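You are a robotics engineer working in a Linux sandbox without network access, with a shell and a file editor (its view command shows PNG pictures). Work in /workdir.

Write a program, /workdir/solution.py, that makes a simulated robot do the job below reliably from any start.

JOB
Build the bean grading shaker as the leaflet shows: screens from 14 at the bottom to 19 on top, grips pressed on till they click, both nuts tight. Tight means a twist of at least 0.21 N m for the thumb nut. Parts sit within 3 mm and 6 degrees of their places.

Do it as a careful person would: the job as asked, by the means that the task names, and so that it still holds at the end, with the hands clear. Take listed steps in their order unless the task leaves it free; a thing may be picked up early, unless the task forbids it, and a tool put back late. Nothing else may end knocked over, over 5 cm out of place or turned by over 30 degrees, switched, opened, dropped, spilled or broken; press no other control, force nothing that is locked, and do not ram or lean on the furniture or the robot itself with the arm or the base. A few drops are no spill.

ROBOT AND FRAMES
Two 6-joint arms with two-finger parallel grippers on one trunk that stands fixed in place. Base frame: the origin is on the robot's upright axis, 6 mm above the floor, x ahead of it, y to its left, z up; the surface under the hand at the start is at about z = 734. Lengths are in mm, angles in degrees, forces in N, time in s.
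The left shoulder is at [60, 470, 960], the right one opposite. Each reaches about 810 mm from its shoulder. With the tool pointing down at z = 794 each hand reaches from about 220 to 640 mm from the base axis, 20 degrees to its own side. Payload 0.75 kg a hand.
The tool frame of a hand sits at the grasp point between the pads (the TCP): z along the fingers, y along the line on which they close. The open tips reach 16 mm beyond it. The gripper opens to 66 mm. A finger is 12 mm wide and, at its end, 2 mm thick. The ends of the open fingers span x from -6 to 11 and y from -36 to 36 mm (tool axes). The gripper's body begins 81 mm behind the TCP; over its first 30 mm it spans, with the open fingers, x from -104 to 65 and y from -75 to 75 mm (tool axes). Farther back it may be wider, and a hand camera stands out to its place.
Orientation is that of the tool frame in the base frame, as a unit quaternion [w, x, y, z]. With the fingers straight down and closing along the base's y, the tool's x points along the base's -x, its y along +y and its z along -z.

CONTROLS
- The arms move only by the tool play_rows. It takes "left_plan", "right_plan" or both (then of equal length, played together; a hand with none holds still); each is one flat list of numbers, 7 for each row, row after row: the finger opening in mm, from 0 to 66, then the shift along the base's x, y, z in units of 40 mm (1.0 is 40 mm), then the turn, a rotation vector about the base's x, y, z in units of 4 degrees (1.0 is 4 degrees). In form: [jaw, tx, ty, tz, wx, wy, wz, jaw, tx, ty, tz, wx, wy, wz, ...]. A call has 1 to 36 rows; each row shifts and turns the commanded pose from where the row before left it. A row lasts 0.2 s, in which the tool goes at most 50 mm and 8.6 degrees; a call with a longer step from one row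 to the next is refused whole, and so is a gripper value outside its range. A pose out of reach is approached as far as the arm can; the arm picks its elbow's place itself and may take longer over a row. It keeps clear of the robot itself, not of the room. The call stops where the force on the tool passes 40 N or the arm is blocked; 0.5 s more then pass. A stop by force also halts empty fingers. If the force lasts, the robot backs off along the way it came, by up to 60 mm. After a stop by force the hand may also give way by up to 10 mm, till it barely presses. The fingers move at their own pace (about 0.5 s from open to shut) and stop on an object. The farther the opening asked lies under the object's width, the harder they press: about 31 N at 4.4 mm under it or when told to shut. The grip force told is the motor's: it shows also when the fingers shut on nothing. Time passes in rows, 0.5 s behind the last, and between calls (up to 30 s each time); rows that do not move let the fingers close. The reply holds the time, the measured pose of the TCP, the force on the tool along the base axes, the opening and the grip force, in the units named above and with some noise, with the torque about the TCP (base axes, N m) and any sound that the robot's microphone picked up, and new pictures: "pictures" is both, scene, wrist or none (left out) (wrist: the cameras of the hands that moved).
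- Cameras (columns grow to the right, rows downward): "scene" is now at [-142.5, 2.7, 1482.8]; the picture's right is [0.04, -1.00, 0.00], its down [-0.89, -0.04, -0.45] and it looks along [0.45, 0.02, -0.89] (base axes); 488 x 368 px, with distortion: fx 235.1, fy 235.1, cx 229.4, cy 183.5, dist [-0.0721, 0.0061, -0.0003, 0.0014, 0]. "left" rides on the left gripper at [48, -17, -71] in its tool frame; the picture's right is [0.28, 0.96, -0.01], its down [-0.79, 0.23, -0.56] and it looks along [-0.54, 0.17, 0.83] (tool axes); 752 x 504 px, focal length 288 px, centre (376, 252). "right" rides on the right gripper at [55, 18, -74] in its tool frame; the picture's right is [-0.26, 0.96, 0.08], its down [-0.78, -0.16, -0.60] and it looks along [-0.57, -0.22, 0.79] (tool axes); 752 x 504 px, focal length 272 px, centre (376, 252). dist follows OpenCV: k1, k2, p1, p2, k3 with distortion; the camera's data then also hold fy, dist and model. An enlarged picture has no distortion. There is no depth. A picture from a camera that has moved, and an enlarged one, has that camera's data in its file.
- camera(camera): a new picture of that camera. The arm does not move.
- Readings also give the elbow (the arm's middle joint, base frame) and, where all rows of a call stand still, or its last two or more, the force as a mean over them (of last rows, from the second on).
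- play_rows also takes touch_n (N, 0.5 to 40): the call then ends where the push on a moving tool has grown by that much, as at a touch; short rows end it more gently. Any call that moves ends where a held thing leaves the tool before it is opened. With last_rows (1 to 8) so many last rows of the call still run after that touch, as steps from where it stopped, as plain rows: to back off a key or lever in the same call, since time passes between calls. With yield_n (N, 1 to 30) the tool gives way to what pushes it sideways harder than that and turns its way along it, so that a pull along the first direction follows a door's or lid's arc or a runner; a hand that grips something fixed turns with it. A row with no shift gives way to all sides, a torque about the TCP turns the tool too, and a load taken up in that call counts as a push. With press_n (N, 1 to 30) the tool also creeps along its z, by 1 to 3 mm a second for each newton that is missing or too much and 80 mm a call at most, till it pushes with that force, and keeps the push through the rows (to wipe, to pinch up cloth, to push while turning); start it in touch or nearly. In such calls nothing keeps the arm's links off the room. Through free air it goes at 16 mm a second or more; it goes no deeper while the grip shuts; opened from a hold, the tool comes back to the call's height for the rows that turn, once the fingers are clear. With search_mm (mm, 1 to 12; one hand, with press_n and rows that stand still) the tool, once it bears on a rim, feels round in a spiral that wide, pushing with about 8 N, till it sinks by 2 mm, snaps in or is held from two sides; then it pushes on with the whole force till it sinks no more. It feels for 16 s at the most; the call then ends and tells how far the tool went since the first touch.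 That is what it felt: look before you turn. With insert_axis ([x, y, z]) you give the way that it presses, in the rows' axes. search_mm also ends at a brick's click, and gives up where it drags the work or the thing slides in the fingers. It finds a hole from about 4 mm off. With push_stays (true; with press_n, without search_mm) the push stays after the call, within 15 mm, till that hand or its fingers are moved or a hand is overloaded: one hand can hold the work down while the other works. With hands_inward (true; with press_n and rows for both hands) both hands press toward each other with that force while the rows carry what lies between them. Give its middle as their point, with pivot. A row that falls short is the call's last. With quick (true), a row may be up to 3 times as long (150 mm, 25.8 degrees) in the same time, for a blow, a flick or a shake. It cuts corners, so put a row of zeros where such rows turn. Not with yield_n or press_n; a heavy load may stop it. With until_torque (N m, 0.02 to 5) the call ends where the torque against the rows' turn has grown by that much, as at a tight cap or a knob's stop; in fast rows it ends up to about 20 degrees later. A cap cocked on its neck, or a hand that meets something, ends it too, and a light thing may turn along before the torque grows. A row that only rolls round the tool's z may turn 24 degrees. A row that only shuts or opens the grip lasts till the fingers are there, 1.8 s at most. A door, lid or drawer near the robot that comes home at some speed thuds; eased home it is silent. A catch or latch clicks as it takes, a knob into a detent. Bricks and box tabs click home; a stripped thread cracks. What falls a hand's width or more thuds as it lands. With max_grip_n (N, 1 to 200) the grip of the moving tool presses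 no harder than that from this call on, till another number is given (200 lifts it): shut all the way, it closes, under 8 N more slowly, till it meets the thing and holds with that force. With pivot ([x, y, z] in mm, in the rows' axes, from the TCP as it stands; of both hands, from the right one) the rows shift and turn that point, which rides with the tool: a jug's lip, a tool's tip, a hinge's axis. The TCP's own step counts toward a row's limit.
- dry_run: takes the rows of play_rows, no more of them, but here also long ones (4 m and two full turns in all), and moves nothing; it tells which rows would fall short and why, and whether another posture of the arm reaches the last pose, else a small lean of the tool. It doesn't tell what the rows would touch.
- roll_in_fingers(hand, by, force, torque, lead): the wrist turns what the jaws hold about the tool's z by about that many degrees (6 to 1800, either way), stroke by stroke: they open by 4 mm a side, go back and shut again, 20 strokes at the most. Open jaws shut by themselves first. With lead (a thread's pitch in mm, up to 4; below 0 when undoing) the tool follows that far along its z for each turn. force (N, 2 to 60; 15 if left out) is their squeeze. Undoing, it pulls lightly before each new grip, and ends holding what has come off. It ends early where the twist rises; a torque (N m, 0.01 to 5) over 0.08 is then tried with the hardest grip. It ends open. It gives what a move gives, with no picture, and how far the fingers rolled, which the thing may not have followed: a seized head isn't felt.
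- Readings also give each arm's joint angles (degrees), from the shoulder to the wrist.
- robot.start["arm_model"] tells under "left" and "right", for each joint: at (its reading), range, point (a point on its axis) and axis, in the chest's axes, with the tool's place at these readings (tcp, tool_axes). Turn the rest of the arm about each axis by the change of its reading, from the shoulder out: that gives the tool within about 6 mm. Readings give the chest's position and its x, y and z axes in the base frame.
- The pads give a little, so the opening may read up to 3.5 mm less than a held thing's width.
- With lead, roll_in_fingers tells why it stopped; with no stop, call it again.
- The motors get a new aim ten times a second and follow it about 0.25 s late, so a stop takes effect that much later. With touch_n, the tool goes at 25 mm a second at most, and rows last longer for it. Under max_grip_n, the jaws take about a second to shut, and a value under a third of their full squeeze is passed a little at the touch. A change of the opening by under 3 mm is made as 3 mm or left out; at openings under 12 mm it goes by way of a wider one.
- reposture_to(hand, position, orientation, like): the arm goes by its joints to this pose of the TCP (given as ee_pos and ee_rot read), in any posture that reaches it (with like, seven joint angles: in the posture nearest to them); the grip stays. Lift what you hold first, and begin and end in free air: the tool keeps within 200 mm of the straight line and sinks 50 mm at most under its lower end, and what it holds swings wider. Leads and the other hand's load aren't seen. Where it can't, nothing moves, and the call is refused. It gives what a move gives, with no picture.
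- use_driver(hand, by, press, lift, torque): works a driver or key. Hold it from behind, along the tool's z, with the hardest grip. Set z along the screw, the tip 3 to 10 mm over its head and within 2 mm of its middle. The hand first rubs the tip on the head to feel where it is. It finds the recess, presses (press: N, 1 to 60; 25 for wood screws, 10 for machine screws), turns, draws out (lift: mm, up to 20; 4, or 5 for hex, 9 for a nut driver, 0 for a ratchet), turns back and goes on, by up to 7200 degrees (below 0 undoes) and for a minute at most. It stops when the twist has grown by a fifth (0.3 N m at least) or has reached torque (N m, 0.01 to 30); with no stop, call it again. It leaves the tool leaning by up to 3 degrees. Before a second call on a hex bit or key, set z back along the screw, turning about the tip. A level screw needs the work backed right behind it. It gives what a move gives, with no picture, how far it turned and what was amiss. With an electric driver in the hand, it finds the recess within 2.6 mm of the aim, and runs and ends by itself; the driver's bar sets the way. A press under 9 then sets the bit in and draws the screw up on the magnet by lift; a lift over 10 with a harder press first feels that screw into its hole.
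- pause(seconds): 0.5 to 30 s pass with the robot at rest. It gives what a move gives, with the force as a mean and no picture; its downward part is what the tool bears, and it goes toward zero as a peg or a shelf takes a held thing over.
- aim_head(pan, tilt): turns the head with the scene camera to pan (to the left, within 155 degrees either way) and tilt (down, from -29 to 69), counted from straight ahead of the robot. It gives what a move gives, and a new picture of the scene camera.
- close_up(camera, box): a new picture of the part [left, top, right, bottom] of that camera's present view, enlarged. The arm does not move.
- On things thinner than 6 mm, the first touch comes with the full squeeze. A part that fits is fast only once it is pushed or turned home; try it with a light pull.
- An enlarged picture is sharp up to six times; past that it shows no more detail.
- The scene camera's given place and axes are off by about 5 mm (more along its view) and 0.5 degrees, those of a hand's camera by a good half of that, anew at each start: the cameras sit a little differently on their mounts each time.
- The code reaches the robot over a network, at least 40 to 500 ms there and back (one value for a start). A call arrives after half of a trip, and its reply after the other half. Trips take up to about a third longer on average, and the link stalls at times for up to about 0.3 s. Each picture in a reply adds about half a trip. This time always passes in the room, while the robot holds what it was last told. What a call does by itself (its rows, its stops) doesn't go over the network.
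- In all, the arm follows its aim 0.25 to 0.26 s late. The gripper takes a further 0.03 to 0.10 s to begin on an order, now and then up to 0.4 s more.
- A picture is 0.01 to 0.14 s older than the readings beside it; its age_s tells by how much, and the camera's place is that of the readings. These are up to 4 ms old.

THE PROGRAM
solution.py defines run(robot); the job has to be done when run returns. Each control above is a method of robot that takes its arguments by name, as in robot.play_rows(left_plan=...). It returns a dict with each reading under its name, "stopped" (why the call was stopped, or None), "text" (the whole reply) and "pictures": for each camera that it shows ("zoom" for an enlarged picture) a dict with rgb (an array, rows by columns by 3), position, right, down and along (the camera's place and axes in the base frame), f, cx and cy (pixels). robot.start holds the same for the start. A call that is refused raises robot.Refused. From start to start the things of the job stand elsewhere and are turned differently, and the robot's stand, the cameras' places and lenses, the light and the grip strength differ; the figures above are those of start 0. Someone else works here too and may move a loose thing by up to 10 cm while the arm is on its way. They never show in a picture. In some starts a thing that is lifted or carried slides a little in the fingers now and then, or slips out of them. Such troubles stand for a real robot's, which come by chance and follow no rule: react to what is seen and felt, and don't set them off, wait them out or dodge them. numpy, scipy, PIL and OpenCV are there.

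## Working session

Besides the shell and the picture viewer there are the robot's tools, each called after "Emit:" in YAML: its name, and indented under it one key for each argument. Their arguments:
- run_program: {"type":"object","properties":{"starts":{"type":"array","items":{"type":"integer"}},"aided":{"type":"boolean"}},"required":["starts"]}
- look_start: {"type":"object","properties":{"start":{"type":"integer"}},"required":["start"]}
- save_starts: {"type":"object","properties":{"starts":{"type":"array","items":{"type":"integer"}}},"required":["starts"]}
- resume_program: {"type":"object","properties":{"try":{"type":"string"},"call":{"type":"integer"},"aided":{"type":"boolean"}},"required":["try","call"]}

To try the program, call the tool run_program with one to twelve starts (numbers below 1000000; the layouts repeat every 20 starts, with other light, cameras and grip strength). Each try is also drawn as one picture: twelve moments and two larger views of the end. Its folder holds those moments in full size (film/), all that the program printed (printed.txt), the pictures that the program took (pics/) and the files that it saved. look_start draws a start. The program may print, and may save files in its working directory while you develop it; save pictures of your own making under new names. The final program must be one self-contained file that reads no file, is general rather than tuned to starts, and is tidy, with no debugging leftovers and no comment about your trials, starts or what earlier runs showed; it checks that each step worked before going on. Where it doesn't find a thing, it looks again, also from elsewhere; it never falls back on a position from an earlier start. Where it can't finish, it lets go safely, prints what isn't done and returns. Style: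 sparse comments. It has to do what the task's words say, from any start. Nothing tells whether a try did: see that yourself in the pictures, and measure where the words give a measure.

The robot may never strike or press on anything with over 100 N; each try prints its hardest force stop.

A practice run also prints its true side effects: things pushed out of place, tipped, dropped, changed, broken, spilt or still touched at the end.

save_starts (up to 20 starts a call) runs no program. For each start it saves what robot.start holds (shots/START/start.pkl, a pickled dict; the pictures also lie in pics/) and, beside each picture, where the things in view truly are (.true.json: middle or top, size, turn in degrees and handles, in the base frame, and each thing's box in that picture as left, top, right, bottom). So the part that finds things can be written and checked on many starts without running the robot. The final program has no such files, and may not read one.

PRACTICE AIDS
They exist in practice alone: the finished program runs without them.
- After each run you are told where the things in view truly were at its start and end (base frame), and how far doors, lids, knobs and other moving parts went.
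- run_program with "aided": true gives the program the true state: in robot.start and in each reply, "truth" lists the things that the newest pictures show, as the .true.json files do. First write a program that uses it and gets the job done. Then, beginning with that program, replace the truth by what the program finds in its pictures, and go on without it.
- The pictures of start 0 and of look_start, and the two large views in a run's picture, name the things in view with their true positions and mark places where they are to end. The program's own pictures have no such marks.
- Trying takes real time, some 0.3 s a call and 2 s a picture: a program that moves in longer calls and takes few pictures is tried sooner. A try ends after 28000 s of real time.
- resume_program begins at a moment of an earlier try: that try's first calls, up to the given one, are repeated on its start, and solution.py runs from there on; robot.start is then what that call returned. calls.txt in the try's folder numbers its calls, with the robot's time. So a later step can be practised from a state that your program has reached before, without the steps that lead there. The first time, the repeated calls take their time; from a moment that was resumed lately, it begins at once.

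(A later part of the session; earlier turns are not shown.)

```bash
cd /workdir && cat src/c_parts.py src/d_arm.py
```

```text
# ---------------------------------------------------------------- the kit and the hand

ROD_X, ROD_TOP, ROD_STEP, PIN_X, PIN_TOP, BOARD = 65.6, 278.8, 238.0, 100.2, 37.6, 15.9
RIM, WALL, DRUM, SPIGOT = 47.9, 2.4, 34.7, 7.2
PROFILES = {
    'screen': [(0, 0, 0), (43, 0, 0), (45, SPIGOT, 0), (RIM, SPIGOT, 1), (RIM, DRUM, 1), (RIM - WALL, DRUM, 1),
               (RIM - WALL, 9.4, 1), (0, 9.4, 0)],
    'pan': [(0, 0, 0), (43, 0, 0), (45, SPIGOT, 0), (RIM, SPIGOT, 1), (RIM, DRUM, 1), (RIM - WALL, DRUM, 1),
            (RIM - WALL, 8, 0), (0, 8, 0)],
    'lid': [(0, 0, 0), (43, 0, 0), (45, SPIGOT, 0), (RIM, SPIGOT, 0), (RIM, 10.4, 1), (11.1, 10.4, 1),
            (11.1, 30.2, 1), (0, 30.2, 0)],
    'buffer': [(3.9, 0, 0), (10.45, 0, 1), (10.45, 14.8, 1), (3.9, 14.8, 1), (3.9, 0, 0)],
    'nut': [(3.7, 0, 0), (13.35, 0, 1), (13.35, 14.9, 1), (3.7, 14.9, 1), (3.7, 0, 0)],
    'grip': [(0, 20, 0), (4.8, 20, 0), (4.8, 0, 1), (12.5, 0, 1), (12.5, 24, 0), (15.5, 29, 0), (15.5, 43, 0),
             (12, 48, 1), (0, 48, 0)],
    'ring': [(48.4, BOARD, 0), (48.4, 25, 1), (45.6, 25, 1), (45.6, BOARD, 0)],
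    'rod': [(6.65, BOARD, 0), (6.65, ROD_STEP, 1), (3.6, ROD_STEP, 1), (3.6, ROD_TOP - .9, 0), (2.7, ROD_TOP, 1),
            (0, ROD_TOP, 0)],
    'pin': [(4.75, BOARD, 0), (4.75, PIN_TOP - 2.4, 0), (3.3, PIN_TOP, 1), (0, PIN_TOP, 0)],
    'hole': [(4.3, 13, 1), (4.3, 0, 0)]}


def shapes_of(kind, scale):
    def lathe(name, x=0.0):
        return Lathe(np.array(PROFILES[name]) * [scale, scale, 1], x * scale)

    def slab(x, y, z):
        return box(*np.array([(-x, x), (-y, y), (0, z)]) * scale, BOX_LINES)

    if kind == 'bar':
        return [slab(81.7, 12.55, 13), lathe('hole', -ROD_X), lathe('hole', ROD_X)]
    if kind == 'base':
        return [slab(120.2, 59.2, BOARD), lathe('ring'), lathe('rod', -ROD_X), lathe('rod', ROD_X),
                lathe('pin', -PIN_X), lathe('pin', PIN_X)]
    return [lathe(kind)]


KIT = [('pan', 'catch pan', 'pale'), ('screen', 'screen 14', 'blue'), ('screen', 'screen 15', 'red'),
       ('screen', 'screen 16', 'yellow'), ('screen', 'screen 17', 'green'), ('screen', 'screen 18', 'dark'),
       ('screen', 'screen 19', 'pale'), ('base', 'base', 'wood'), ('lid', 'lid', 'pale'), ('bar', 'clamp bar', 'pale'),
       ('grip', 'grip', 'dark'), ('grip', 'grip', 'dark'), ('buffer', 'buffer', 'red'), ('buffer', 'buffer', 'red'),
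       ('nut', 'thumb nut', 'yellow'), ('nut', 'thumb nut', 'yellow')]
TABLE = 738.0  # The work frame is laid through the table top; each arm's place in it is measured.


def rings(*rows):
    a = np.linspace(0, 2 * np.pi, 24, endpoint=False)
    return np.vstack([np.c_[r * np.cos(a), r * np.sin(a), z + 0 * a] for r, z in rows])


# Points that show a part's own colour, and points that are much darker.
SKINS = {
    'pan': (rings((48, 14), (48, 30), (45.4, 18), (45.4, 29)), None),
    'screen': (rings((48, 14), (48, 30), (45.4, 18), (45.4, 29)), None),
    'base': (rings((20, 16), (35, 16), (55, 16)), None),
    'lid': (rings((28, 10.5), (40, 10.5)), rings((6, 30.3))),
    'bar': (np.array([(x, y, 13.1) for x in range(-50, 51, 10) for y in (-6, 6)]), None),
    'grip': (rings((12.6, 7), (12.6, 17), (15.6, 34), (15.6, 41), (8, 48.1)), None),
    'buffer': (rings((7.5, 14.9), (10.5, 8)), rings((1.5, 14.9))),
    'nut': (rings((9, 15), (13.4, 8)), rings((1.5, 15)))}


# The width between the pads, and how high over a part's foot the fingertips stay.
HOLDS = {'pan': (WALL, 14), 'screen': (WALL, 14), 'lid': (22.2, 13.5), 'bar': (25.1, 2), 'grip': (31, 26),
         'buffer': (20.9, 2.5), 'nut': (26.7, 2.5)}


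class Part(Frame):
    def __init__(self, kind, name, colour, scale, T):
        super().__init__(T)
        self.kind, self.name, self.colour = kind, name, colour
        self.sure = {'nut': .75, 'buffer': .75, 'base': .45, 'bar': .55}.get(kind, .6)
        self.squeeze = 5 if kind == 'buffer' else 200  # A hard grip pinches the rubber's bore shut.
        self.resize(scale)

    def resize(self, scale):
        self.scale, self.shapes = scale, shapes_of(self.kind, scale)
        self.points = np.vstack([s.cloud(6) for s in self.shapes])
        self.height = self.points[:, 2].max()
        self.radius = np.abs(self.points[:, 1]).max()
        self.width = HOLDS.get(self.kind, (0,))[0] * scale
        self.hull = self.shapes[0] if self.kind == 'bar' else prism(self.radius, (0, self.height))

    @property
    def middle(self):
        return apply(self.T, Z * self.height / 2)

    def footing(self, spots):
        """How far spots on the table lie outside the part's outline."""
        d = (spots - self.middle) * [1, 1, 0]
        half = self.points[:, 0].max() - self.radius
        return norm(d - np.outer(np.clip(d @ self.T[:3, 0], -half, half), self.T[:3, 0]), axis=1) - self.radius

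    def resting(self, tilt, yaw):
        """The pose in which it lies on a top at height 0, with its middle over the origin."""
        R = rz(rad(yaw)) @ rot(X * rad(tilt))
        middle = R[:, 2] * self.height / 2
        return pose([-middle[0], -middle[1], -(self.points @ R[2]).min()], R)

    def rests(self, fallen=False):
        if self.kind == 'base':
            return [self.resting(0, yaw) for yaw in range(-135, -44, 3)]
        if self.kind == 'bar':
            return [shifted(self.resting(0, yaw), (3 if fallen else 5) * Z) for yaw in range(-180, 0, 4)]
        if self.kind == 'grip':
            return [self.resting(0, 0), self.resting(180, 0)] + [self.resting(84, yaw) for yaw in range(0, 360, 15)]
        if self.kind in ('nut', 'buffer') and fallen:
            return [self.resting(0, 0)] + [self.resting(90, yaw) for yaw in range(0, 180, 20)]
        return [self.resting(0, 0)]

    def sliding(self, mm, degrees):
        """Its freedom on the table; the bar may also lean on its ribs."""
        lean = self.kind == 'bar'
        return Free(self, [mm, mm, lean * min(mm, 4)], [lean * degrees, lean * degrees, degrees], pose(self.middle))


def finger(sign):
    rows = [(16, -4, 10.5, -.3, 2.5), (-30, -19, 19, 3.8, 23), (-50, -27, 28, 5.8, 27), (-72, -20, 20, 8, 27)]
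    return Hull([(x, sign * y, z) for z, x0, x1, y0, y1 in rows for x in (x0, x1) for y in (y0, y1)])


def prism(radius, zs):
    a = np.arange(12) * np.pi / 6
    return Hull([(x, y, z) for x, y in 1.02 * radius * np.c_[np.cos(a), np.sin(a)] for z in zs])


def hand_body(mount):
    lens = apply(mount, box((-14, 14), (-14, 14), (-24, -1)).corners)
    arm = [(x, mount[1, 3] + y, -108) for x in (20, 60) for y in (-12, 12)]
    motor = [(x, y, z) for x, z in ((20, -94), (20, -143), (-104, -94), (-120, -111), (-120, -143)) for y in (-25, 25)]
    return [box((-22, 22), (-77, 77), (-95, -72)), box((-36, 33), (-77, 77), (-103, -93)),
            Hull(motor), prism(45, (-235, -140)), Hull(np.vstack([lens, arm]))]


# ---------------------------------------------------------------- one arm

# Spread of the joint offsets, the sag, the camera's mount and the shoulder's place against the work.
ERROR_SPREAD = np.r_[rad([.8, 1, 1, 2.2, 2.5, 2.5]), rad([.01, .3, .5, 2, 2, 2]), 3, 3, 3, rad([.3, .3, .3]),
                     8, 8, 10, rad([.3, .3, .6])]
STIFFNESS = 1000 * np.array([43, 265, 227, 35, 37, 10.])
WORK = pose([450, 0, 800])


def camera_pose(picture):
    U, _, V = np.linalg.svd(np.array([picture['right'], picture['down'], picture['along']]).T)
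    return pose(picture['position'], U @ V)


def read_pose(reply, side):
    return pose(reply[side + '_ee_pos'], Rotation.from_quat(np.roll(reply[side + '_ee_rot'], -1)).as_matrix())


def twist(x):
    return pose(x[:3], rot(x[3:6]))


def own_weight(side, q):
    elbow, wrist, T, axes = chain(side, q)
    S = SHOULDER[side]
    levers = np.array([.3 * S + .7 * elbow, (elbow + wrist) / 2, apply(T, [-8, 0, -115])])[:, None] \
        - [S, S, elbow, wrist, wrist, wrist]
    masses = np.array([[.8] * 2 + [0] * 4, [.75] * 3 + [0] * 3, [.9] * 6])
    return 9.81e-3 * np.sum(masses * (levers[..., 0] * axes[:, 1] - levers[..., 1] * axes[:, 0]), 0)


def friction_band(side, q):
    """How far the command has to lead each joint to move it backward (first row) or forward."""
    load = own_weight(side, q)
    middle = -load * [0, .185, .1, 1.2, .3, 0]
    half = [.13, .32, .4, .1, .13, .2] + np.abs(load) * [0, .088, 0, 0, 0, 0]
    return rad([middle - half, middle + half])


def forearm_pose(tool, q):
    return pose(apply(tool, -HAND * Z), rz(q[0]) @ ry(q[1] + q[2] + np.pi))


class Trouble(Exception):
    pass


class Arm:
    def __init__(self, robot, side):
        self.robot, self.side, self.sign = robot, side, 1 if side == 'left' else -1
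        self.mount = inv(read_pose(robot.start, side)) @ camera_pose(robot.start['pictures'][side])
        self.tool = Frame(np.eye(4), None, hand_body(self.mount))
        self.fingers = [Frame(np.eye(4), self.tool, [finger(sign)]) for sign in (-1, 1)]
        self.camera = Frame(self.mount, self.tool)
        self.error, self.sightings, self.trim = np.zeros(24), [], np.eye(4)
        self.forearm = Frame(np.eye(4), None, [prism(42, (0, 115)), prism(28, (115, FORE))])
        self.links = [self.tool, self.forearm, *self.fingers]
        self.jaw, self.held, self.bias, self.heard = 66.0, None, np.zeros(6), ''
        self.corners = np.vstack([s.corners for link in (self.tool, *self.fingers) for s in link.shapes])
        self.home = pose([330, 470 * self.sign, 1080], rz(rad(-65 * self.sign)) @ DOWN)
        self.read(robot.start)
        self.sync()

    @property
    def parked(self):
        return gap(self.home, self.tool.T)[0] < 45

    def sync(self):
        """Makes the commanded pose the measured one."""
        self.aim = read_pose(self.reply, self.side)
        position, orientation, like = (self.reply[self.side + key] for key in ('_ee_pos', '_ee_rot', '_joint angles'))
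        with suppress(self.robot.Refused):
            self.read(self.robot.reposture_to(hand=self.side, position=position, orientation=orientation, like=like))

    def read(self, reply):
        self.reply = reply
        self.heard += str(reply.get('heard') or '')
        self.q = inverse(self.side, read_pose(reply, self.side), None)
        self.width = reply[self.side + '_gripper_width']
        self.force, self.moment = (np.array(reply[self.side + key]) for key in ('_ft_force', '_moment'))
        self.tool.T = self.place(self.q)
        self.forearm.T = forearm_pose(self.tool.T, self.q)
        for frame, sign in zip(self.fingers, (-1, 1)):
            frame.local = pose(sign * Y * self.width / 2)

    def modelled(self, q):
        e = self.error
        return WORK @ twist(e[18:]) @ inv(WORK) @ forward(self.side, q + e[:6] + e[6:12] * own_weight(self.side, q))

    def place(self, q):
        """Where the tool truly is at these joint readings."""
        return self.trim @ self.modelled(q)

    def solve(self, T, margin=4):
        """The joint readings at which the tool truly is at T, or None."""
        e = self.error
        q = inverse(self.side, WORK @ inv(self.trim @ WORK @ twist(e[18:])) @ T, margin - 5)
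        if q is None:
            return None
        q = q - e[:6]
        q = q - e[6:12] * own_weight(self.side, q - e[6:12] * own_weight(self.side, q))
        return q if allowed(q, margin) else None

    def calibrate(self):
        """Fits the error model to the camera poses seen so far; returns the misfit."""
        for _ in range(5):
            H, b = np.diag(ERROR_SPREAD ** -2), -self.error / ERROR_SPREAD ** 2
            misfit = -b @ self.error
            for age, (q, seen, covariance) in enumerate(reversed(self.sightings)):
                T = self.modelled(q)
                C = T @ self.mount @ twist(self.error[12:])
                miss = inv(C) @ seen.T
                miss = np.r_[miss[:3, 3], rotvec(miss)]
                J = carry(C, T) @ jacobian(self.side, q + self.error[:6])
                J = np.hstack([J, J * own_weight(self.side, q), np.eye(6), carry(C, WORK)])
                weight = np.linalg.inv(covariance + np.diag([.7] * 3 + [rad(.17)] * 3) ** 2 * (1 + age / 20))
                size = miss @ weight @ miss
                weight /= 1 + size / 20 if self.error.any() else 1
                H, b, misfit = H + J.T @ weight @ J, b + J.T @ weight @ miss, misfit + 20 * np.log1p(size / 20)
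            self.error = self.error + np.linalg.solve(H, b)
        self.camera.local, self.trim = self.mount @ twist(self.error[12:]), np.eye(4)
        self.tool.T = self.place(self.q)
        return misfit

    def play(self, poses, **options):
        rows = []
        for T in poses:
            mm, degrees = gap(T, self.aim)
            n = int(max(mm / 48, degrees / 8.3)) + 1
            shift = np.round((T[:3, 3] - self.aim[:3, 3]) / n, 1)
            turn = np.round(deg(rotvec(T[:3, :3] @ self.aim[:3, :3].T)) / n, 2)
            rows += [[self.jaw, *shift / 40, *turn / 4]] * n
            self.aim = pose(self.aim[:3, 3] + n * shift, rot(n * rad(turn)) @ self.aim[:3, :3])
        for i in range(0, len(rows), 36):
            plan = {self.side + '_plan': [float(v) for row in rows[i:i + 36] for v in row]}
            self.read(self.robot.play_rows(**plan, **options))
            fault = self.reply['stopped'] or ('out of reach' in self.reply['text'] and f'the {self.side} arm fell short')
            if fault:
                self.sync()
                raise Trouble(fault)

    def follow(self, path, pace=25, free=True, push=0, **options):
        """Moves through joint waypoints, leading each joint by its friction band and by a downward push in N."""
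        if any(q is None for q in path):
            raise Trouble('a pose is out of reach')
        steps = [self.q]
        for goal in path:
            move = jacobian(self.side, (steps[-1] + goal) / 2) @ (goal - steps[-1])
            length = max(norm(move[:3]), 4.5 * deg(norm(move[3:])))
            steps += list(np.linspace(steps[-1], goal, int(length / pace) + 2)[1:])
        for _ in range(int(np.log2(1 + min(length, pace) / 6))):
            steps.insert(-1, (steps[-2] + steps[-1]) / 2)
        poses = []
        for a, b in zip(steps, steps[1:]):
            way = np.sign(b - a) * (np.abs(b - a) > rad([.02, .02, .03, .08, .08, .15]))
            band = friction_band(self.side, b)
            lead = np.select([way < 0, way > 0], band, band.mean(0)) - push * jacobian(self.side, b)[2] / STIFFNESS
            poses.append(forward(self.side, b + self.bias + lead))
        self.play(poses + poses[-1:], **options)
        if free:
            self.bias = (self.bias + .35 * (steps[-1] - self.q).clip(-rad(.6), rad(.6))).clip(-rad(3), rad(3))

    def line(self, T, step=15):
        start = self.tool.T
        mm, degrees = gap(start, T)
        n = int(max(mm, 3 * degrees) / step) + 1
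        return [self.solve(blend(start, T, (k + 1) / n), -3) for k in range(n)]

    def settle(self, T, within=1.0, tries=4):
        """Goes straight to T and corrects till the readings agree."""
        for _ in range(tries):
            if norm((T[:3, 3] - self.tool.p) * [1, 1, .4]) < within and gap(T, self.tool.T)[1] < .4 + .5 * within:
                break
            self.follow(self.line(T), 15)

    def lower(self, T, start, end):
        """Goes down from `start` to `end` mm over T in short steps; returns whether the tool kept up."""
        for height in [*np.arange(start, end + 1, -9), end]:
            self.follow(self.line(shifted(T, height * Z)), 5, False)
            if self.tool.p[2] - T[2, 3] > height + 4:
                return False
        return True

    def leave(self, shifts):
        """Goes through these shifts from where the tool is, as far as the arm reaches."""
        T = self.tool.T
        for shift in shifts:
            path = list(takewhile(lambda q: q is not None, self.line(shifted(T, shift))))
            if path:
                self.follow(path, 15)

    def grip(self, opening, squeeze=200):
        self.jaw = float(np.clip(opening, 0, 66))
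        self.play([self.aim] * (2 if squeeze > 30 else 10), max_grip_n=squeeze)

    def has(self, part):
        return self.jaw == 0 and max(.7, part.width - 4.5) < self.width < part.width + 3
```

```bash
cd /workdir && cat src/f_cell.py src/g_plan.py
```

```text
# ---------------------------------------------------------------- looking

class Cell:
    """The robot, and the table as far as it has been seen."""

    def __init__(self, robot):
        self.robot = robot
        self.arms = [Arm(robot, side) for side in SHOULDER]
        self.links = [link for arm in self.arms for link in arm.links]
        self.parts, self.scale, self.clutter = [], 1.0, np.zeros((0, 3))
        self.head = self.whole = self.base = self.first = self.uneven = None
        self.seats, self.rng = [], np.random.default_rng(0)

    def aim_head(self, pan, tilt):
        self.whole = self.robot.aim_head(pan=pan, tilt=tilt)['pictures']['scene']
        self.head = Frame(camera_pose(self.whole))

    def enlarge(self, point, span, arm=None):
        """An enlarged picture, `span` mm high at the point, from the head or from a hand."""
        camera, whole = (arm.camera, self.robot.start['pictures'][arm.side]) if arm else (self.head, self.whole)
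        C = apply(inv(camera.T), point)
        x = C[:2] / max(C[2], 1)
        k1, k2 = whole.get('dist', (0, 0))[:2]
        size = np.array(whole['rgb'].shape[1::-1])
        half = size / 2 * np.clip(span * whole['f'] / max(C[2], 1) / size[1], 1 / 6, .9)
        c = x * (1 + k1 * (x @ x) + k2 * (x @ x) ** 2) * whole['f'] + [whole['cx'], whole['cy']]
        c = c.clip(half, size - half)
        reply = self.robot.close_up(camera=arm.side if arm else 'scene', box=[int(v) for v in (*c - half, *c + half)])
        return View(reply['pictures']['zoom'], camera, self.links)

    def hand_view(self, arm):
        return View(self.robot.camera(camera=arm.side)['pictures'][arm.side], arm.camera, self.links)

    def overview(self):
        return stitch([self.enlarge(apply(self.head.T, [x, y, 1000]), 400) for y in (-130, 190) for x in (-470, 10, 490)])

    def rescale(self, k, views=()):
        foot = np.r_[self.head.p[:2], TABLE]
        for frame in [self.head, *self.parts, *views]:
            frame.T = shifted(frame.T, (k - 1) * (frame.p - foot))
        self.scale *= k
        for part in self.parts:
            part.resize(self.scale)

    def gauge(self, view):
        """Takes a first size of the kit from the coloured screens."""
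        def score(scale):
            return sum(find(view, Part(*row, scale, np.eye(4)), []) for row in KIT[1:5])

        self.scale = max(np.arange(.94, 1.07, .02), key=score)
        self.recognise(view, KIT[:7])
        height = self.head.p[2] - TABLE
        frees = [Free(self.head, [0, 0, 10], 0, pose(self.head.p))] + [p.sliding(10, 0) for p in self.parts]
        fit([(view, p) for p in self.parts], frees, self.parts, (4, 3, 2.5))
        self.rescale(height / (self.head.p[2] - TABLE))

    def recognise(self, view, rows=KIT, fallen=False):
        """Adds the parts of the kit that the picture shows."""
        for row in rows:
            if sum(p.name == row[1] for p in self.parts) < KIT.count(row):
                part = Part(*row, self.scale, np.eye(4))
                if find(view, part, self.parts, fallen, self.foreign) > part.sure:
                    self.parts.append(part)
                    self.base = part if part.kind == 'base' else self.base

    def foreign(self, part):
        """Whether this is a look-alike that has lain there from the start."""
        if self.first is None:
            return False
        view, places = self.first
        return (cdist([part.middle], places).min() > 15 and support([(view, part)], [], 1.8)[0] > .6
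                and likeness(view, table_grey(view), part, []) > .3)

    def register(self, arm, view, mm, degrees):
        """Finds where a hand camera truly was for a frozen view and learns the arm's errors from it."""
        pairs = [(view, p) for p in self.parts]
        first, best = view.T, (0.0,)
        for seed in range(3):
            view.T = first
            search(pairs, Free(view, mm, degrees, arm.tool.T @ pose([0, 0, -150])), self.parts, 5000, seed=seed)
            covariance = fit(pairs, [Free(view, 5, 1)], self.parts)
            best = max(best, (support(pairs, self.parts)[0], view.T, covariance), key=lambda item: item[0])
            if best[0] > .7:
                break
        if best[0] < .55:
            return False
        view.T = best[1]
        arm.sightings.append((arm.q, view, best[2]))
        arm.calibrate()
        return True

    def adjust(self, overview):
        """Fits the parts and all views together, then takes the kit's size from the arms' travel."""
        views = [view for arm in self.arms for _, view, _ in arm.sightings]
        frees = [Free(self.head, [0, 0, 10], [.7, .7, 0], WORK)] + [Free(v, 5, 1) for v in views]
        fit(list(product([overview] + views, self.parts)), frees + [p.sliding(5, 5) for p in self.parts],
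            self.parts, (4, 2.5, 2), 5)
        misfits = []
        for k in (.99, 1, 1.01):
            self.rescale(k, views)
            misfits.append(sum(arm.calibrate() for arm in self.arms))
            self.rescale(1 / k, views)
        a, b, _ = np.polyfit([-.01, 0, .01], misfits, 2)
        self.rescale(1 + np.clip(-b / (2 * max(a, 1)), -.04, .04), views)
        return [arm.calibrate() for arm in self.arms]

    def locate(self, views, part, mm, degrees, frees=()):
        """Fits a part, the base and further frames to the views; returns how well the part shows, and the covariance."""
        own, free = [(view, part) for view in views], Free(part, mm, degrees, pose(part.middle))
        frees, best = [*frees, free, self.base.sliding(1.5, .7)], (-1,)
        first = [f.x for f in frees]
        for seed in range(3):
            for f, x in zip(frees, first):
                f.set(x)
            if seed:
                search(own, free, self.parts, seed=seed)
            covariance = fit(list(product(views, self.parts)), frees, self.parts, (5 if seed else 11, 4, 2.5))
            share, count = support(own, self.parts, 1.8)
            best = max(best, (share * (count > 20), [f.x for f in frees], covariance), key=lambda item: item[0])
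            if best[0] > .8:
                break
        for f, x in zip(frees, best[1]):
            f.set(x)
        return best[0], best[2]

    def measure(self, arm, part, mm, degrees, spans=(), learn=True):
        """Finds the tool, the base and a part in fresh pictures; returns how well they confirm the part."""
        hand = self.hand_view(arm)
        views = [hand] + [self.enlarge(part.middle, span, camera) for span, camera in zip(spans, (None, arm))]
        fixed = [(hand, p) for p in self.parts if p is not part]
        tool = Free(arm.tool, 2, .5, arm.camera.T)
        if support(fixed, self.parts, 3)[0] < .65:
            tool = Free(arm.tool, 4, 1.5, arm.camera.T)
            search(fixed, tool, self.parts)
        fit(fixed, [tool], self.parts, (6, 3), 6)
        share, covariance = self.locate(views, part, mm, degrees, [tool])
        seen = arm.tool.T
        if learn and support(fixed, self.parts)[0] > .6:
            arm.sightings.append((arm.q, Frame(arm.camera.T), covariance[:6, :6]))
            camera, load = arm.camera.T, part.T
            arm.calibrate()
            seen = arm.tool.T = camera @ inv(arm.camera.local)
            part.T = load
        arm.trim = seen @ inv(arm.modelled(arm.q))
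        steady, count = support(list(product(views, self.shaker())), self.parts, 2.5)
        if spans and count > 60 and steady < .5:
            raise Trouble('the base is not where it was')
        return share

    def shaker(self):
        return [p for p in self.parts if p.rides_on(self.base)]

    def shows(self, view, part):
        """Whether the picture confirms the part or, where it is mostly hidden, cannot deny it."""
        share, count = support([(view, part)], self.parts, 1.8)
        hidden = count <= .5 * support([(view, part)], [])[1]
        return hidden or (share > .6 and likeness(view, table_grey(view), part, self.parts) > .3)

    def follow_base(self, view):
        pairs, first = [(view, p) for p in self.shaker()], self.base.T
        best = (support(pairs, self.parts, 1.8)[0], first)
        for seed in range(6):
            if best[0] < .65:
                self.base.T = first
                search(pairs, self.base.sliding(10 + 12 * seed, 4 + 4 * seed), self.parts, 8000, seed=seed)
                fit(pairs, [self.base.sliding(5, 3)], self.parts)
                best = max(best, (support(pairs, self.parts, 1.8)[0], self.base.T), key=lambda item: item[0])
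        self.base.T = best[1]

    def review(self):
        """Looks at the whole table again and finds what has moved or fallen."""
        view = self.overview()
        self.follow_base(view)
        lost = [p for p in self.parts if not p.rides_on(self.base) and not self.shows(view, p)]
        self.parts = [p for p in self.parts if p not in lost]
        self.recognise(view, KIT, True)
        for part in lost:
            if part.kind in ('screen', 'pan', 'lid', 'bar') and all(p.name != part.name for p in self.parts):
                part.T = pose([*part.p[:2], TABLE + 10], part.T[:3, :3])
                self.parts.append(part)
                if self.locate([view], part, [25, 25, 6], [12, 12, 20])[0] < .7 or not self.shows(view, part):
                    self.parts.remove(part)


# ---------------------------------------------------------------- planning

PAD, TIPS = np.array([2.5, 0, 10]), np.array([(-5, 0, 16), (11, 0, 16)])
HOVER, PLAY = 55, 19


class Seat(Frame):
    """Where a part belongs on the base, and how far it slides on before it gets there."""

    def __init__(self, base, name, x, z, top):
        super().__init__(pose(np.array([x, 0, z]) * base.scale), base, name=name)
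        self.depth, self.part, self.tight = (top - z) * base.scale, None, False

    def over(self, height, yaw=0.0):
        return self.T @ pose(height * Z, rz(yaw))

    def offset(self, part):
        return (part.p - self.p) * [1, 1, 0]

    def height(self, part):
        """How far the highest point of the part's foot is over the seat."""
        T = inv(self.T) @ part.T
        return T[2, 3] + np.hypot(T[2, 0] * part.points[:, 0].max(), T[2, 1] * part.radius) * .8

    def near(self, part):
        return self.name == part.name and norm(self.offset(part)) < 25 and part.p[2] > self.p[2] - 6

    def bears(self, part):
        return self.near(part) and norm(self.offset(part)) < 3.5 and self.height(part) < self.depth - 2.5

    def approach(self, part):
        """Shifts from the seat that lead in: drums come from the front, between the rods."""
        if part.radius < 20:
            return [(self.depth + 32) * Z, (self.depth + 12) * Z]
        up = max(self.depth + 17, TABLE + 55 - self.p[2]) * Z
        return [up + 8 * Z - 85 * self.T[:3, 1], up - 35 * self.T[:3, 1], up]


def hold(kind, lean, offset=np.zeros(3)):
    R = ry(-rad(lean)) @ DOWN
    lowest = R[2] @ PAD - 9 if kind == 'grip' else (TIPS @ R[2]).min()
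    if kind in ('screen', 'pan'):
        offset = offset + 6 * R[0, 2] * X + np.interp(abs(lean), [0, 24, 40, 56], [1, 4.5, 7.5, 10.5]) * Z
    return pose(offset - R @ PAD * [1, 1, 0] + (HOLDS[kind][1] - lowest) * Z, R)


def holds(part):
    """Tool poses in the part's frame, before any turn about its axis, each with its cost."""
    offsets = {'bar': np.outer([0, 20, -20, 38, -38], X)}.get(part.kind, [0 * X])
    if part.kind in ('screen', 'pan'):
        offsets = [side * (RIM - WALL / 2) * part.scale * Y for side in (1, -1)]
    tilt = deg(np.arccos(part.T[2, 2].clip(-1, 1)))
    found = [((.6 * lean ** 2 + .4 * (abs(lean) - tilt) ** 2) / 2000 + abs(offset[0]) / 40, hold(part.kind, lean, offset))
             for lean in [*range(-136, 137, 8), -44, 44, 52, 60] for offset in offsets if abs(abs(lean) - tilt) < 66]
    return sorted(found, key=lambda item: item[0])


def pokes(part):
    """Tool poses with the shut fingertips on the part's top, each with its cost."""
    leans = [(lean, ry(-rad(lean)) @ DOWN) for lean in (0, 20, -20, 32, -32, 44, -44, 52, -52, 60)]
    return [(lean ** 2 / 1000, pose(part.height * Z - R @ [4 + 5 * np.sign(lean), 0, 16], R)) for lean, R in leans]


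def turns(part):
    return rad([0, 180] if part.kind == 'bar' else np.arange(0, 360, 10))


def awkward(q):
    if q is None:
        return np.inf
    room = np.minimum((q - Q_MIN) / rad([20, 20, 48, 55, 25, 25]), (Q_MAX - q) / rad([20, 18, 20, 55, 25, 25]))
    return (1 - room).clip(0) ** 2 @ [3, 3, 8, 3, 3, 2]


def body_room(arm, q):
    """How far the hand stays from the robot's deck and from the feet of its arms."""
    x, y, z = apply(forward(arm.side, q), arm.corners).T
    r = np.hypot(x - 60, np.abs(y) - 470)
    return np.min(np.maximum([x - 175, r - 130, r - 100], [z - 865, z - 900, z - 1100]))


def clearance(arm, q, jaw, points, load=None, floor=TABLE):
    """The least room round the hand, and round the fingers and their load, up to 40 mm."""
    T = arm.place(q)
    solids = [(T, s, 0) for s in arm.tool.shapes] + [(forearm_pose(T, q), s, 0) for s in arm.forearm.shapes]
    solids += [(shifted(T, sign * jaw / 2 * T[:3, 1]), f.shapes[0], 1) for f, sign in zip(arm.fingers, (-1, 1))]
    solids += [(T @ load[0], load[1], 1)] if load else []
    middles = np.array([apply(A, s.middle) for A, s, _ in solids])
    near = cdist(middles, points) < [[s.reach + 40] for _, s, _ in solids]
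    room = [min(40, 3 * body_room(arm, q) - 5), 40]
    for (A, s, fine), close in zip(solids, near):
        if close.any():
            room[fine] = min(room[fine], s.distance((points[close] - A[:3, 3]) @ A[:3, :3]).min())
        if floor > TABLE or not fine:
            room[fine] = min(room[fine], (s.corners @ A[2, :3]).min() + A[2, 3] - floor)
    return room


def cheapest(arm, options, jaw, points, load=None, limit=np.inf):
    """Of several lists of tool poses, the cost and the number of the one that is easiest to go through."""
    best = (limit, None)
    first = [awkward(arm.solve(poses[-1])) for poses in options]
    for i in np.argsort(first):
        if first[i] >= best[0]:
            break
        strain = crowding = 0
        for T in reversed(options[i]):
            q = arm.solve(T)
            strain = max(strain, awkward(q))
            if strain + crowding >= best[0]:
                break
            body, fine = clearance(arm, q, jaw, points, load)
            room = min(body, 2.2 * fine)
            crowding = max(crowding, (max(0, 26 - room) / 9) ** 2 if room > 4 else np.inf)
        if strain + crowding < best[0]:
            best = (strain + crowding, i)
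    return best


class Planner(Cell):
    def obstacles(self, arm, *ignored):
        clouds = [apply(p.T, p.points) for p in self.parts if p not in ignored and p is not arm.held]
        return np.vstack(clouds + [self.clutter])

    def way_out(self, part):
        """Shifts that lead to a part where it lies, on the table or on the base."""
        for seat in self.seats:
            if seat.near(part):
                return [d + 20 * Z for d in seat.approach(part)]
        return [HOVER * Z]

    def picking(self, arm, part, G, limit=np.inf):
        """The cost of the best way to take hold like G, and G turned accordingly."""
        turned = [pose(R=rz(a)) @ G for a in turns(part)]
        if abs(part.T[2, 2]) < .7:
            level = np.arctan2(part.T[2, 1], part.T[2, 0]) + np.arctan2(G[0, 1], G[1, 1])
            turned = [pose(R=rz(level + a)) @ G for a in (0, np.pi)]
        options = [[shifted(part.T @ H, d) for d in [*self.way_out(part), 0]] for H in turned]
        cost, i = cheapest(arm, options, part.width + PLAY, self.obstacles(arm, part), None, limit)
        return (np.inf, None) if i is None else (cost, turned[i])

    def placing(self, arm, part, G, seat, limit=np.inf):
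        """The cost of the best way to the seat for a part held like G, and the part's yaw there."""
        beneath = [s.part for s in self.seats if s.part and abs(s.local[0, 3]) < 1]
        points = self.obstacles(arm, part, *beneath)
        points = points[(points[:, 2] > seat.p[2] + 12) | (self.base.footing(points) > 25)]
        bores = apply(seat.T, [-ROD_X * X * self.scale, ROD_X * X * self.scale] if part.kind == 'bar' else [0 * X])
        load = None if part.radius < 20 else (inv(G), part.hull)
        if part.kind != 'bar':
            points = points[cdist(points[:, :2], bores[:, :2]).min(1) > 8]
        twists = rad([0, 50] if part.kind == 'nut' else [0])
        options = [[shifted(seat.over(0, yaw) @ G, d) for d in seat.approach(part)]
                   + [seat.over(0, yaw - a) @ G for a in twists] for yaw in turns(part)]
        cost, i = cheapest(arm, options, part.width + 12, points, load, limit)
        return (np.inf, None) if i is None else (cost, turns(part)[i])

    def plan(self, part, seat, variety=0):
        """The cost, the arm and the hold that bring a part to its seat best."""
        best = (np.inf, None, None)
        for (cost, G), arm in product(holds(part), self.arms):
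            cost += self.rng.uniform(0, variety)
            pick, H = self.picking(arm, part, G, (best[0] - cost) / .6)
            if H is not None:
                cost += .6 * pick
                cost += self.placing(arm, part, G, seat, best[0] - cost)[0]
                best = min(best, (cost, arm, H), key=lambda item: item[0])
        return best

    def sweep(self, nut, seat):
        """The arm, the hold and the clockwise run of yaws with which a nut on its rod is best turned."""
        points = self.obstacles(self.arms[0], nut)
        points, runs = points[norm((points - seat.p)[:, :2], axis=1) > 13], []
        for arm, lean in product(self.arms, (0, 16, 24, 32, 40, 48, -32, -48)):
            G, yaws, last = hold('nut', lean), [], None
            for yaw in rad(np.arange(720, 0, -10)):
                T = seat.over(4, yaw) @ G
                q = arm.solve(T) if cheapest(arm, [[T]], nut.width + 14, points)[0] < 2.5 else None
                yaws = yaws[-15:] + [yaw] if q is not None and last is not None and norm(q - last) < 1 else [yaw]
                runs.append((len(yaws) - abs(lean) / 5 - awkward(q), arm, G, yaws))
                last = q
        return max(runs, key=lambda run: run[0])[1:]

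    def free_places(self, part, count):
        """Some poses in which the part could be laid on bare table."""
        spots = self.rng.permutation(table_spots(14))
        rests = [part.resting(84 * (part.kind == 'grip'), yaw) for yaw in self.rng.uniform(0, 360, 40)]
        poses = [shifted(rests[i % 40], spot) for i, spot in enumerate(spots)]
        free = np.ones(len(spots), bool)
        for x in np.array([-1, 0, 1]) * (part.points[:, 0].max() - part.radius):
            P = spots + x * np.array(poses)[:, :3, 0]
            gaps = [p.footing(P) - 6 for p in self.parts if p is not part] + [KDTree(self.uneven).query(P)[0]]
            free &= np.min(gaps, 0) > max(part.radius, 25) + 14
        return [poses[i] for i in np.flatnonzero(free)[:count]]

    def relay(self, part, seat, limit):
        """The arm, the hold and the free place by way of which a part gets to its seat at less than the given cost."""
        def few(costs):
            ranked = sorted(costs, key=lambda item: item[0])
            return [item for arm in self.arms for item in [c for c in ranked if c[1] is arm and c[0] < limit][:5]]

        def easiest(ways, limit):
            best = (np.inf, None, None)
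            for cost, arm, G in ways:
                cost += .6 * self.picking(arm, part, G, (min(limit, best[0]) - cost) / .6)[0]
                best = min(best, (cost, arm, G), key=lambda item: item[0])
            return best

        start, best = part.T, None
        firsts = [(arm, self.picking(arm, part, G)) for (_, G), arm in product(holds(part), self.arms)]
        firsts = few([(.6 * cost + 1.5 * (1 + (start @ G)[2, 2]), arm, G) for arm, (cost, G) in firsts if G is not None])
        places = self.free_places(part, 220 if part.kind in ('grip', 'bar') else 35)
        part.T = part.resting(84 * (part.kind == 'grip'), 0)
        lasts = few([(cost + self.placing(arm, part, G, seat)[0], arm, G)
                     for (cost, G), arm in product(holds(part), self.arms)])
        for part.T in places:
            cost = easiest(lasts, limit)[0] + gap(start, part.T)[0] / 400
            first, arm, G = easiest(firsts, limit - cost)
            if cost + first < limit:
                limit, best = cost + first, (arm, G, part.T)
        part.T = start
        return best

    def route(self, arm, goal):
        """Joint waypoints that lead round everything on the table."""
        points, load = self.obstacles(arm), arm.held and (arm.held.local, arm.held.hull)
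        lever = np.array([520, 480, 380, 170, 220, 130])

        def room(q):
            return min(clearance(arm, q, max(arm.jaw, arm.width), points, load, TABLE + 25))

        ends = [(q, room(q) - 3) for q in (arm.q, goal)]

        def clear(q):
            return room(q) >= min(22, *[least + .12 * norm((q - end) * lever) for end, least in ends])

        def passable(a, b):
            steps = np.linspace(a, b, int(norm((b - a) * lever) / 22) + 3)[1:-1]
            return all(clear(q) for q in self.rng.permutation(steps))

        if passable(arm.q, goal):
            return [goal]
        for count in (120, 400):
            samples = arm.q + self.rng.uniform(-.3, 1.3, (count, 1)).clip(0, 1) * (goal - arm.q)
            samples += self.rng.normal(size=(count, 6)) * self.rng.uniform(.3, 1.2, (count, 1)) * rad(22)
            nodes = np.array([arm.q, goal] + [q for q in samples if allowed(q, 6) and room(q) > 24
                                              and min(chain(arm.side, q)[1][0], arm.place(q)[0, 3]) > 190])
            length, tested = cdist(nodes * lever, nodes * lever) + 60, set()
            for _ in range(700):
                total, before = dijkstra(length, indices=1, return_predecessors=True)
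                if total[0] > 1e5:
                    break
                path = [0]
                while path[-1] != 1:
                    path.append(before[path[-1]])
                for i, j in zip(path, path[1:]):
                    if (i, j) not in tested and not passable(nodes[i], nodes[j]):
                        length[i, j] = length[j, i] = 1e6
                        break
                    tested.add((i, j))
                else:
                    return list(nodes[path[1:]])
        raise Trouble(f'the {arm.side} arm finds no free way')

    def travel(self, arm, T):
        arm.trim = np.eye(4)
        goal = arm.solve(T, 0)
        if goal is None:
            raise Trouble('a pose is out of reach')
        arm.follow(self.route(arm, goal), 22 if arm.held else 32)


def seats_on(base):
    """The places of all parts, in the order of the leaflet."""
    stack = [row[1] for row in KIT[:7]] + ['lid']
    rows = [('grip', x, BOARD + .8, PIN_TOP) for x in (-PIN_X, PIN_X)]
    rows += [(name, 0, 17.4 + 27 * level, 25 + 27 * level) for level, name in enumerate(stack)]
    rows += [('clamp bar', 0, ROD_STEP, ROD_TOP)]
    rows += [(name, x, z, ROD_TOP) for name, z in (('buffer', 251.6), ('thumb nut', 267.1)) for x in (-ROD_X, ROD_X)]
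    return [Seat(base, *row) for row in rows]
```

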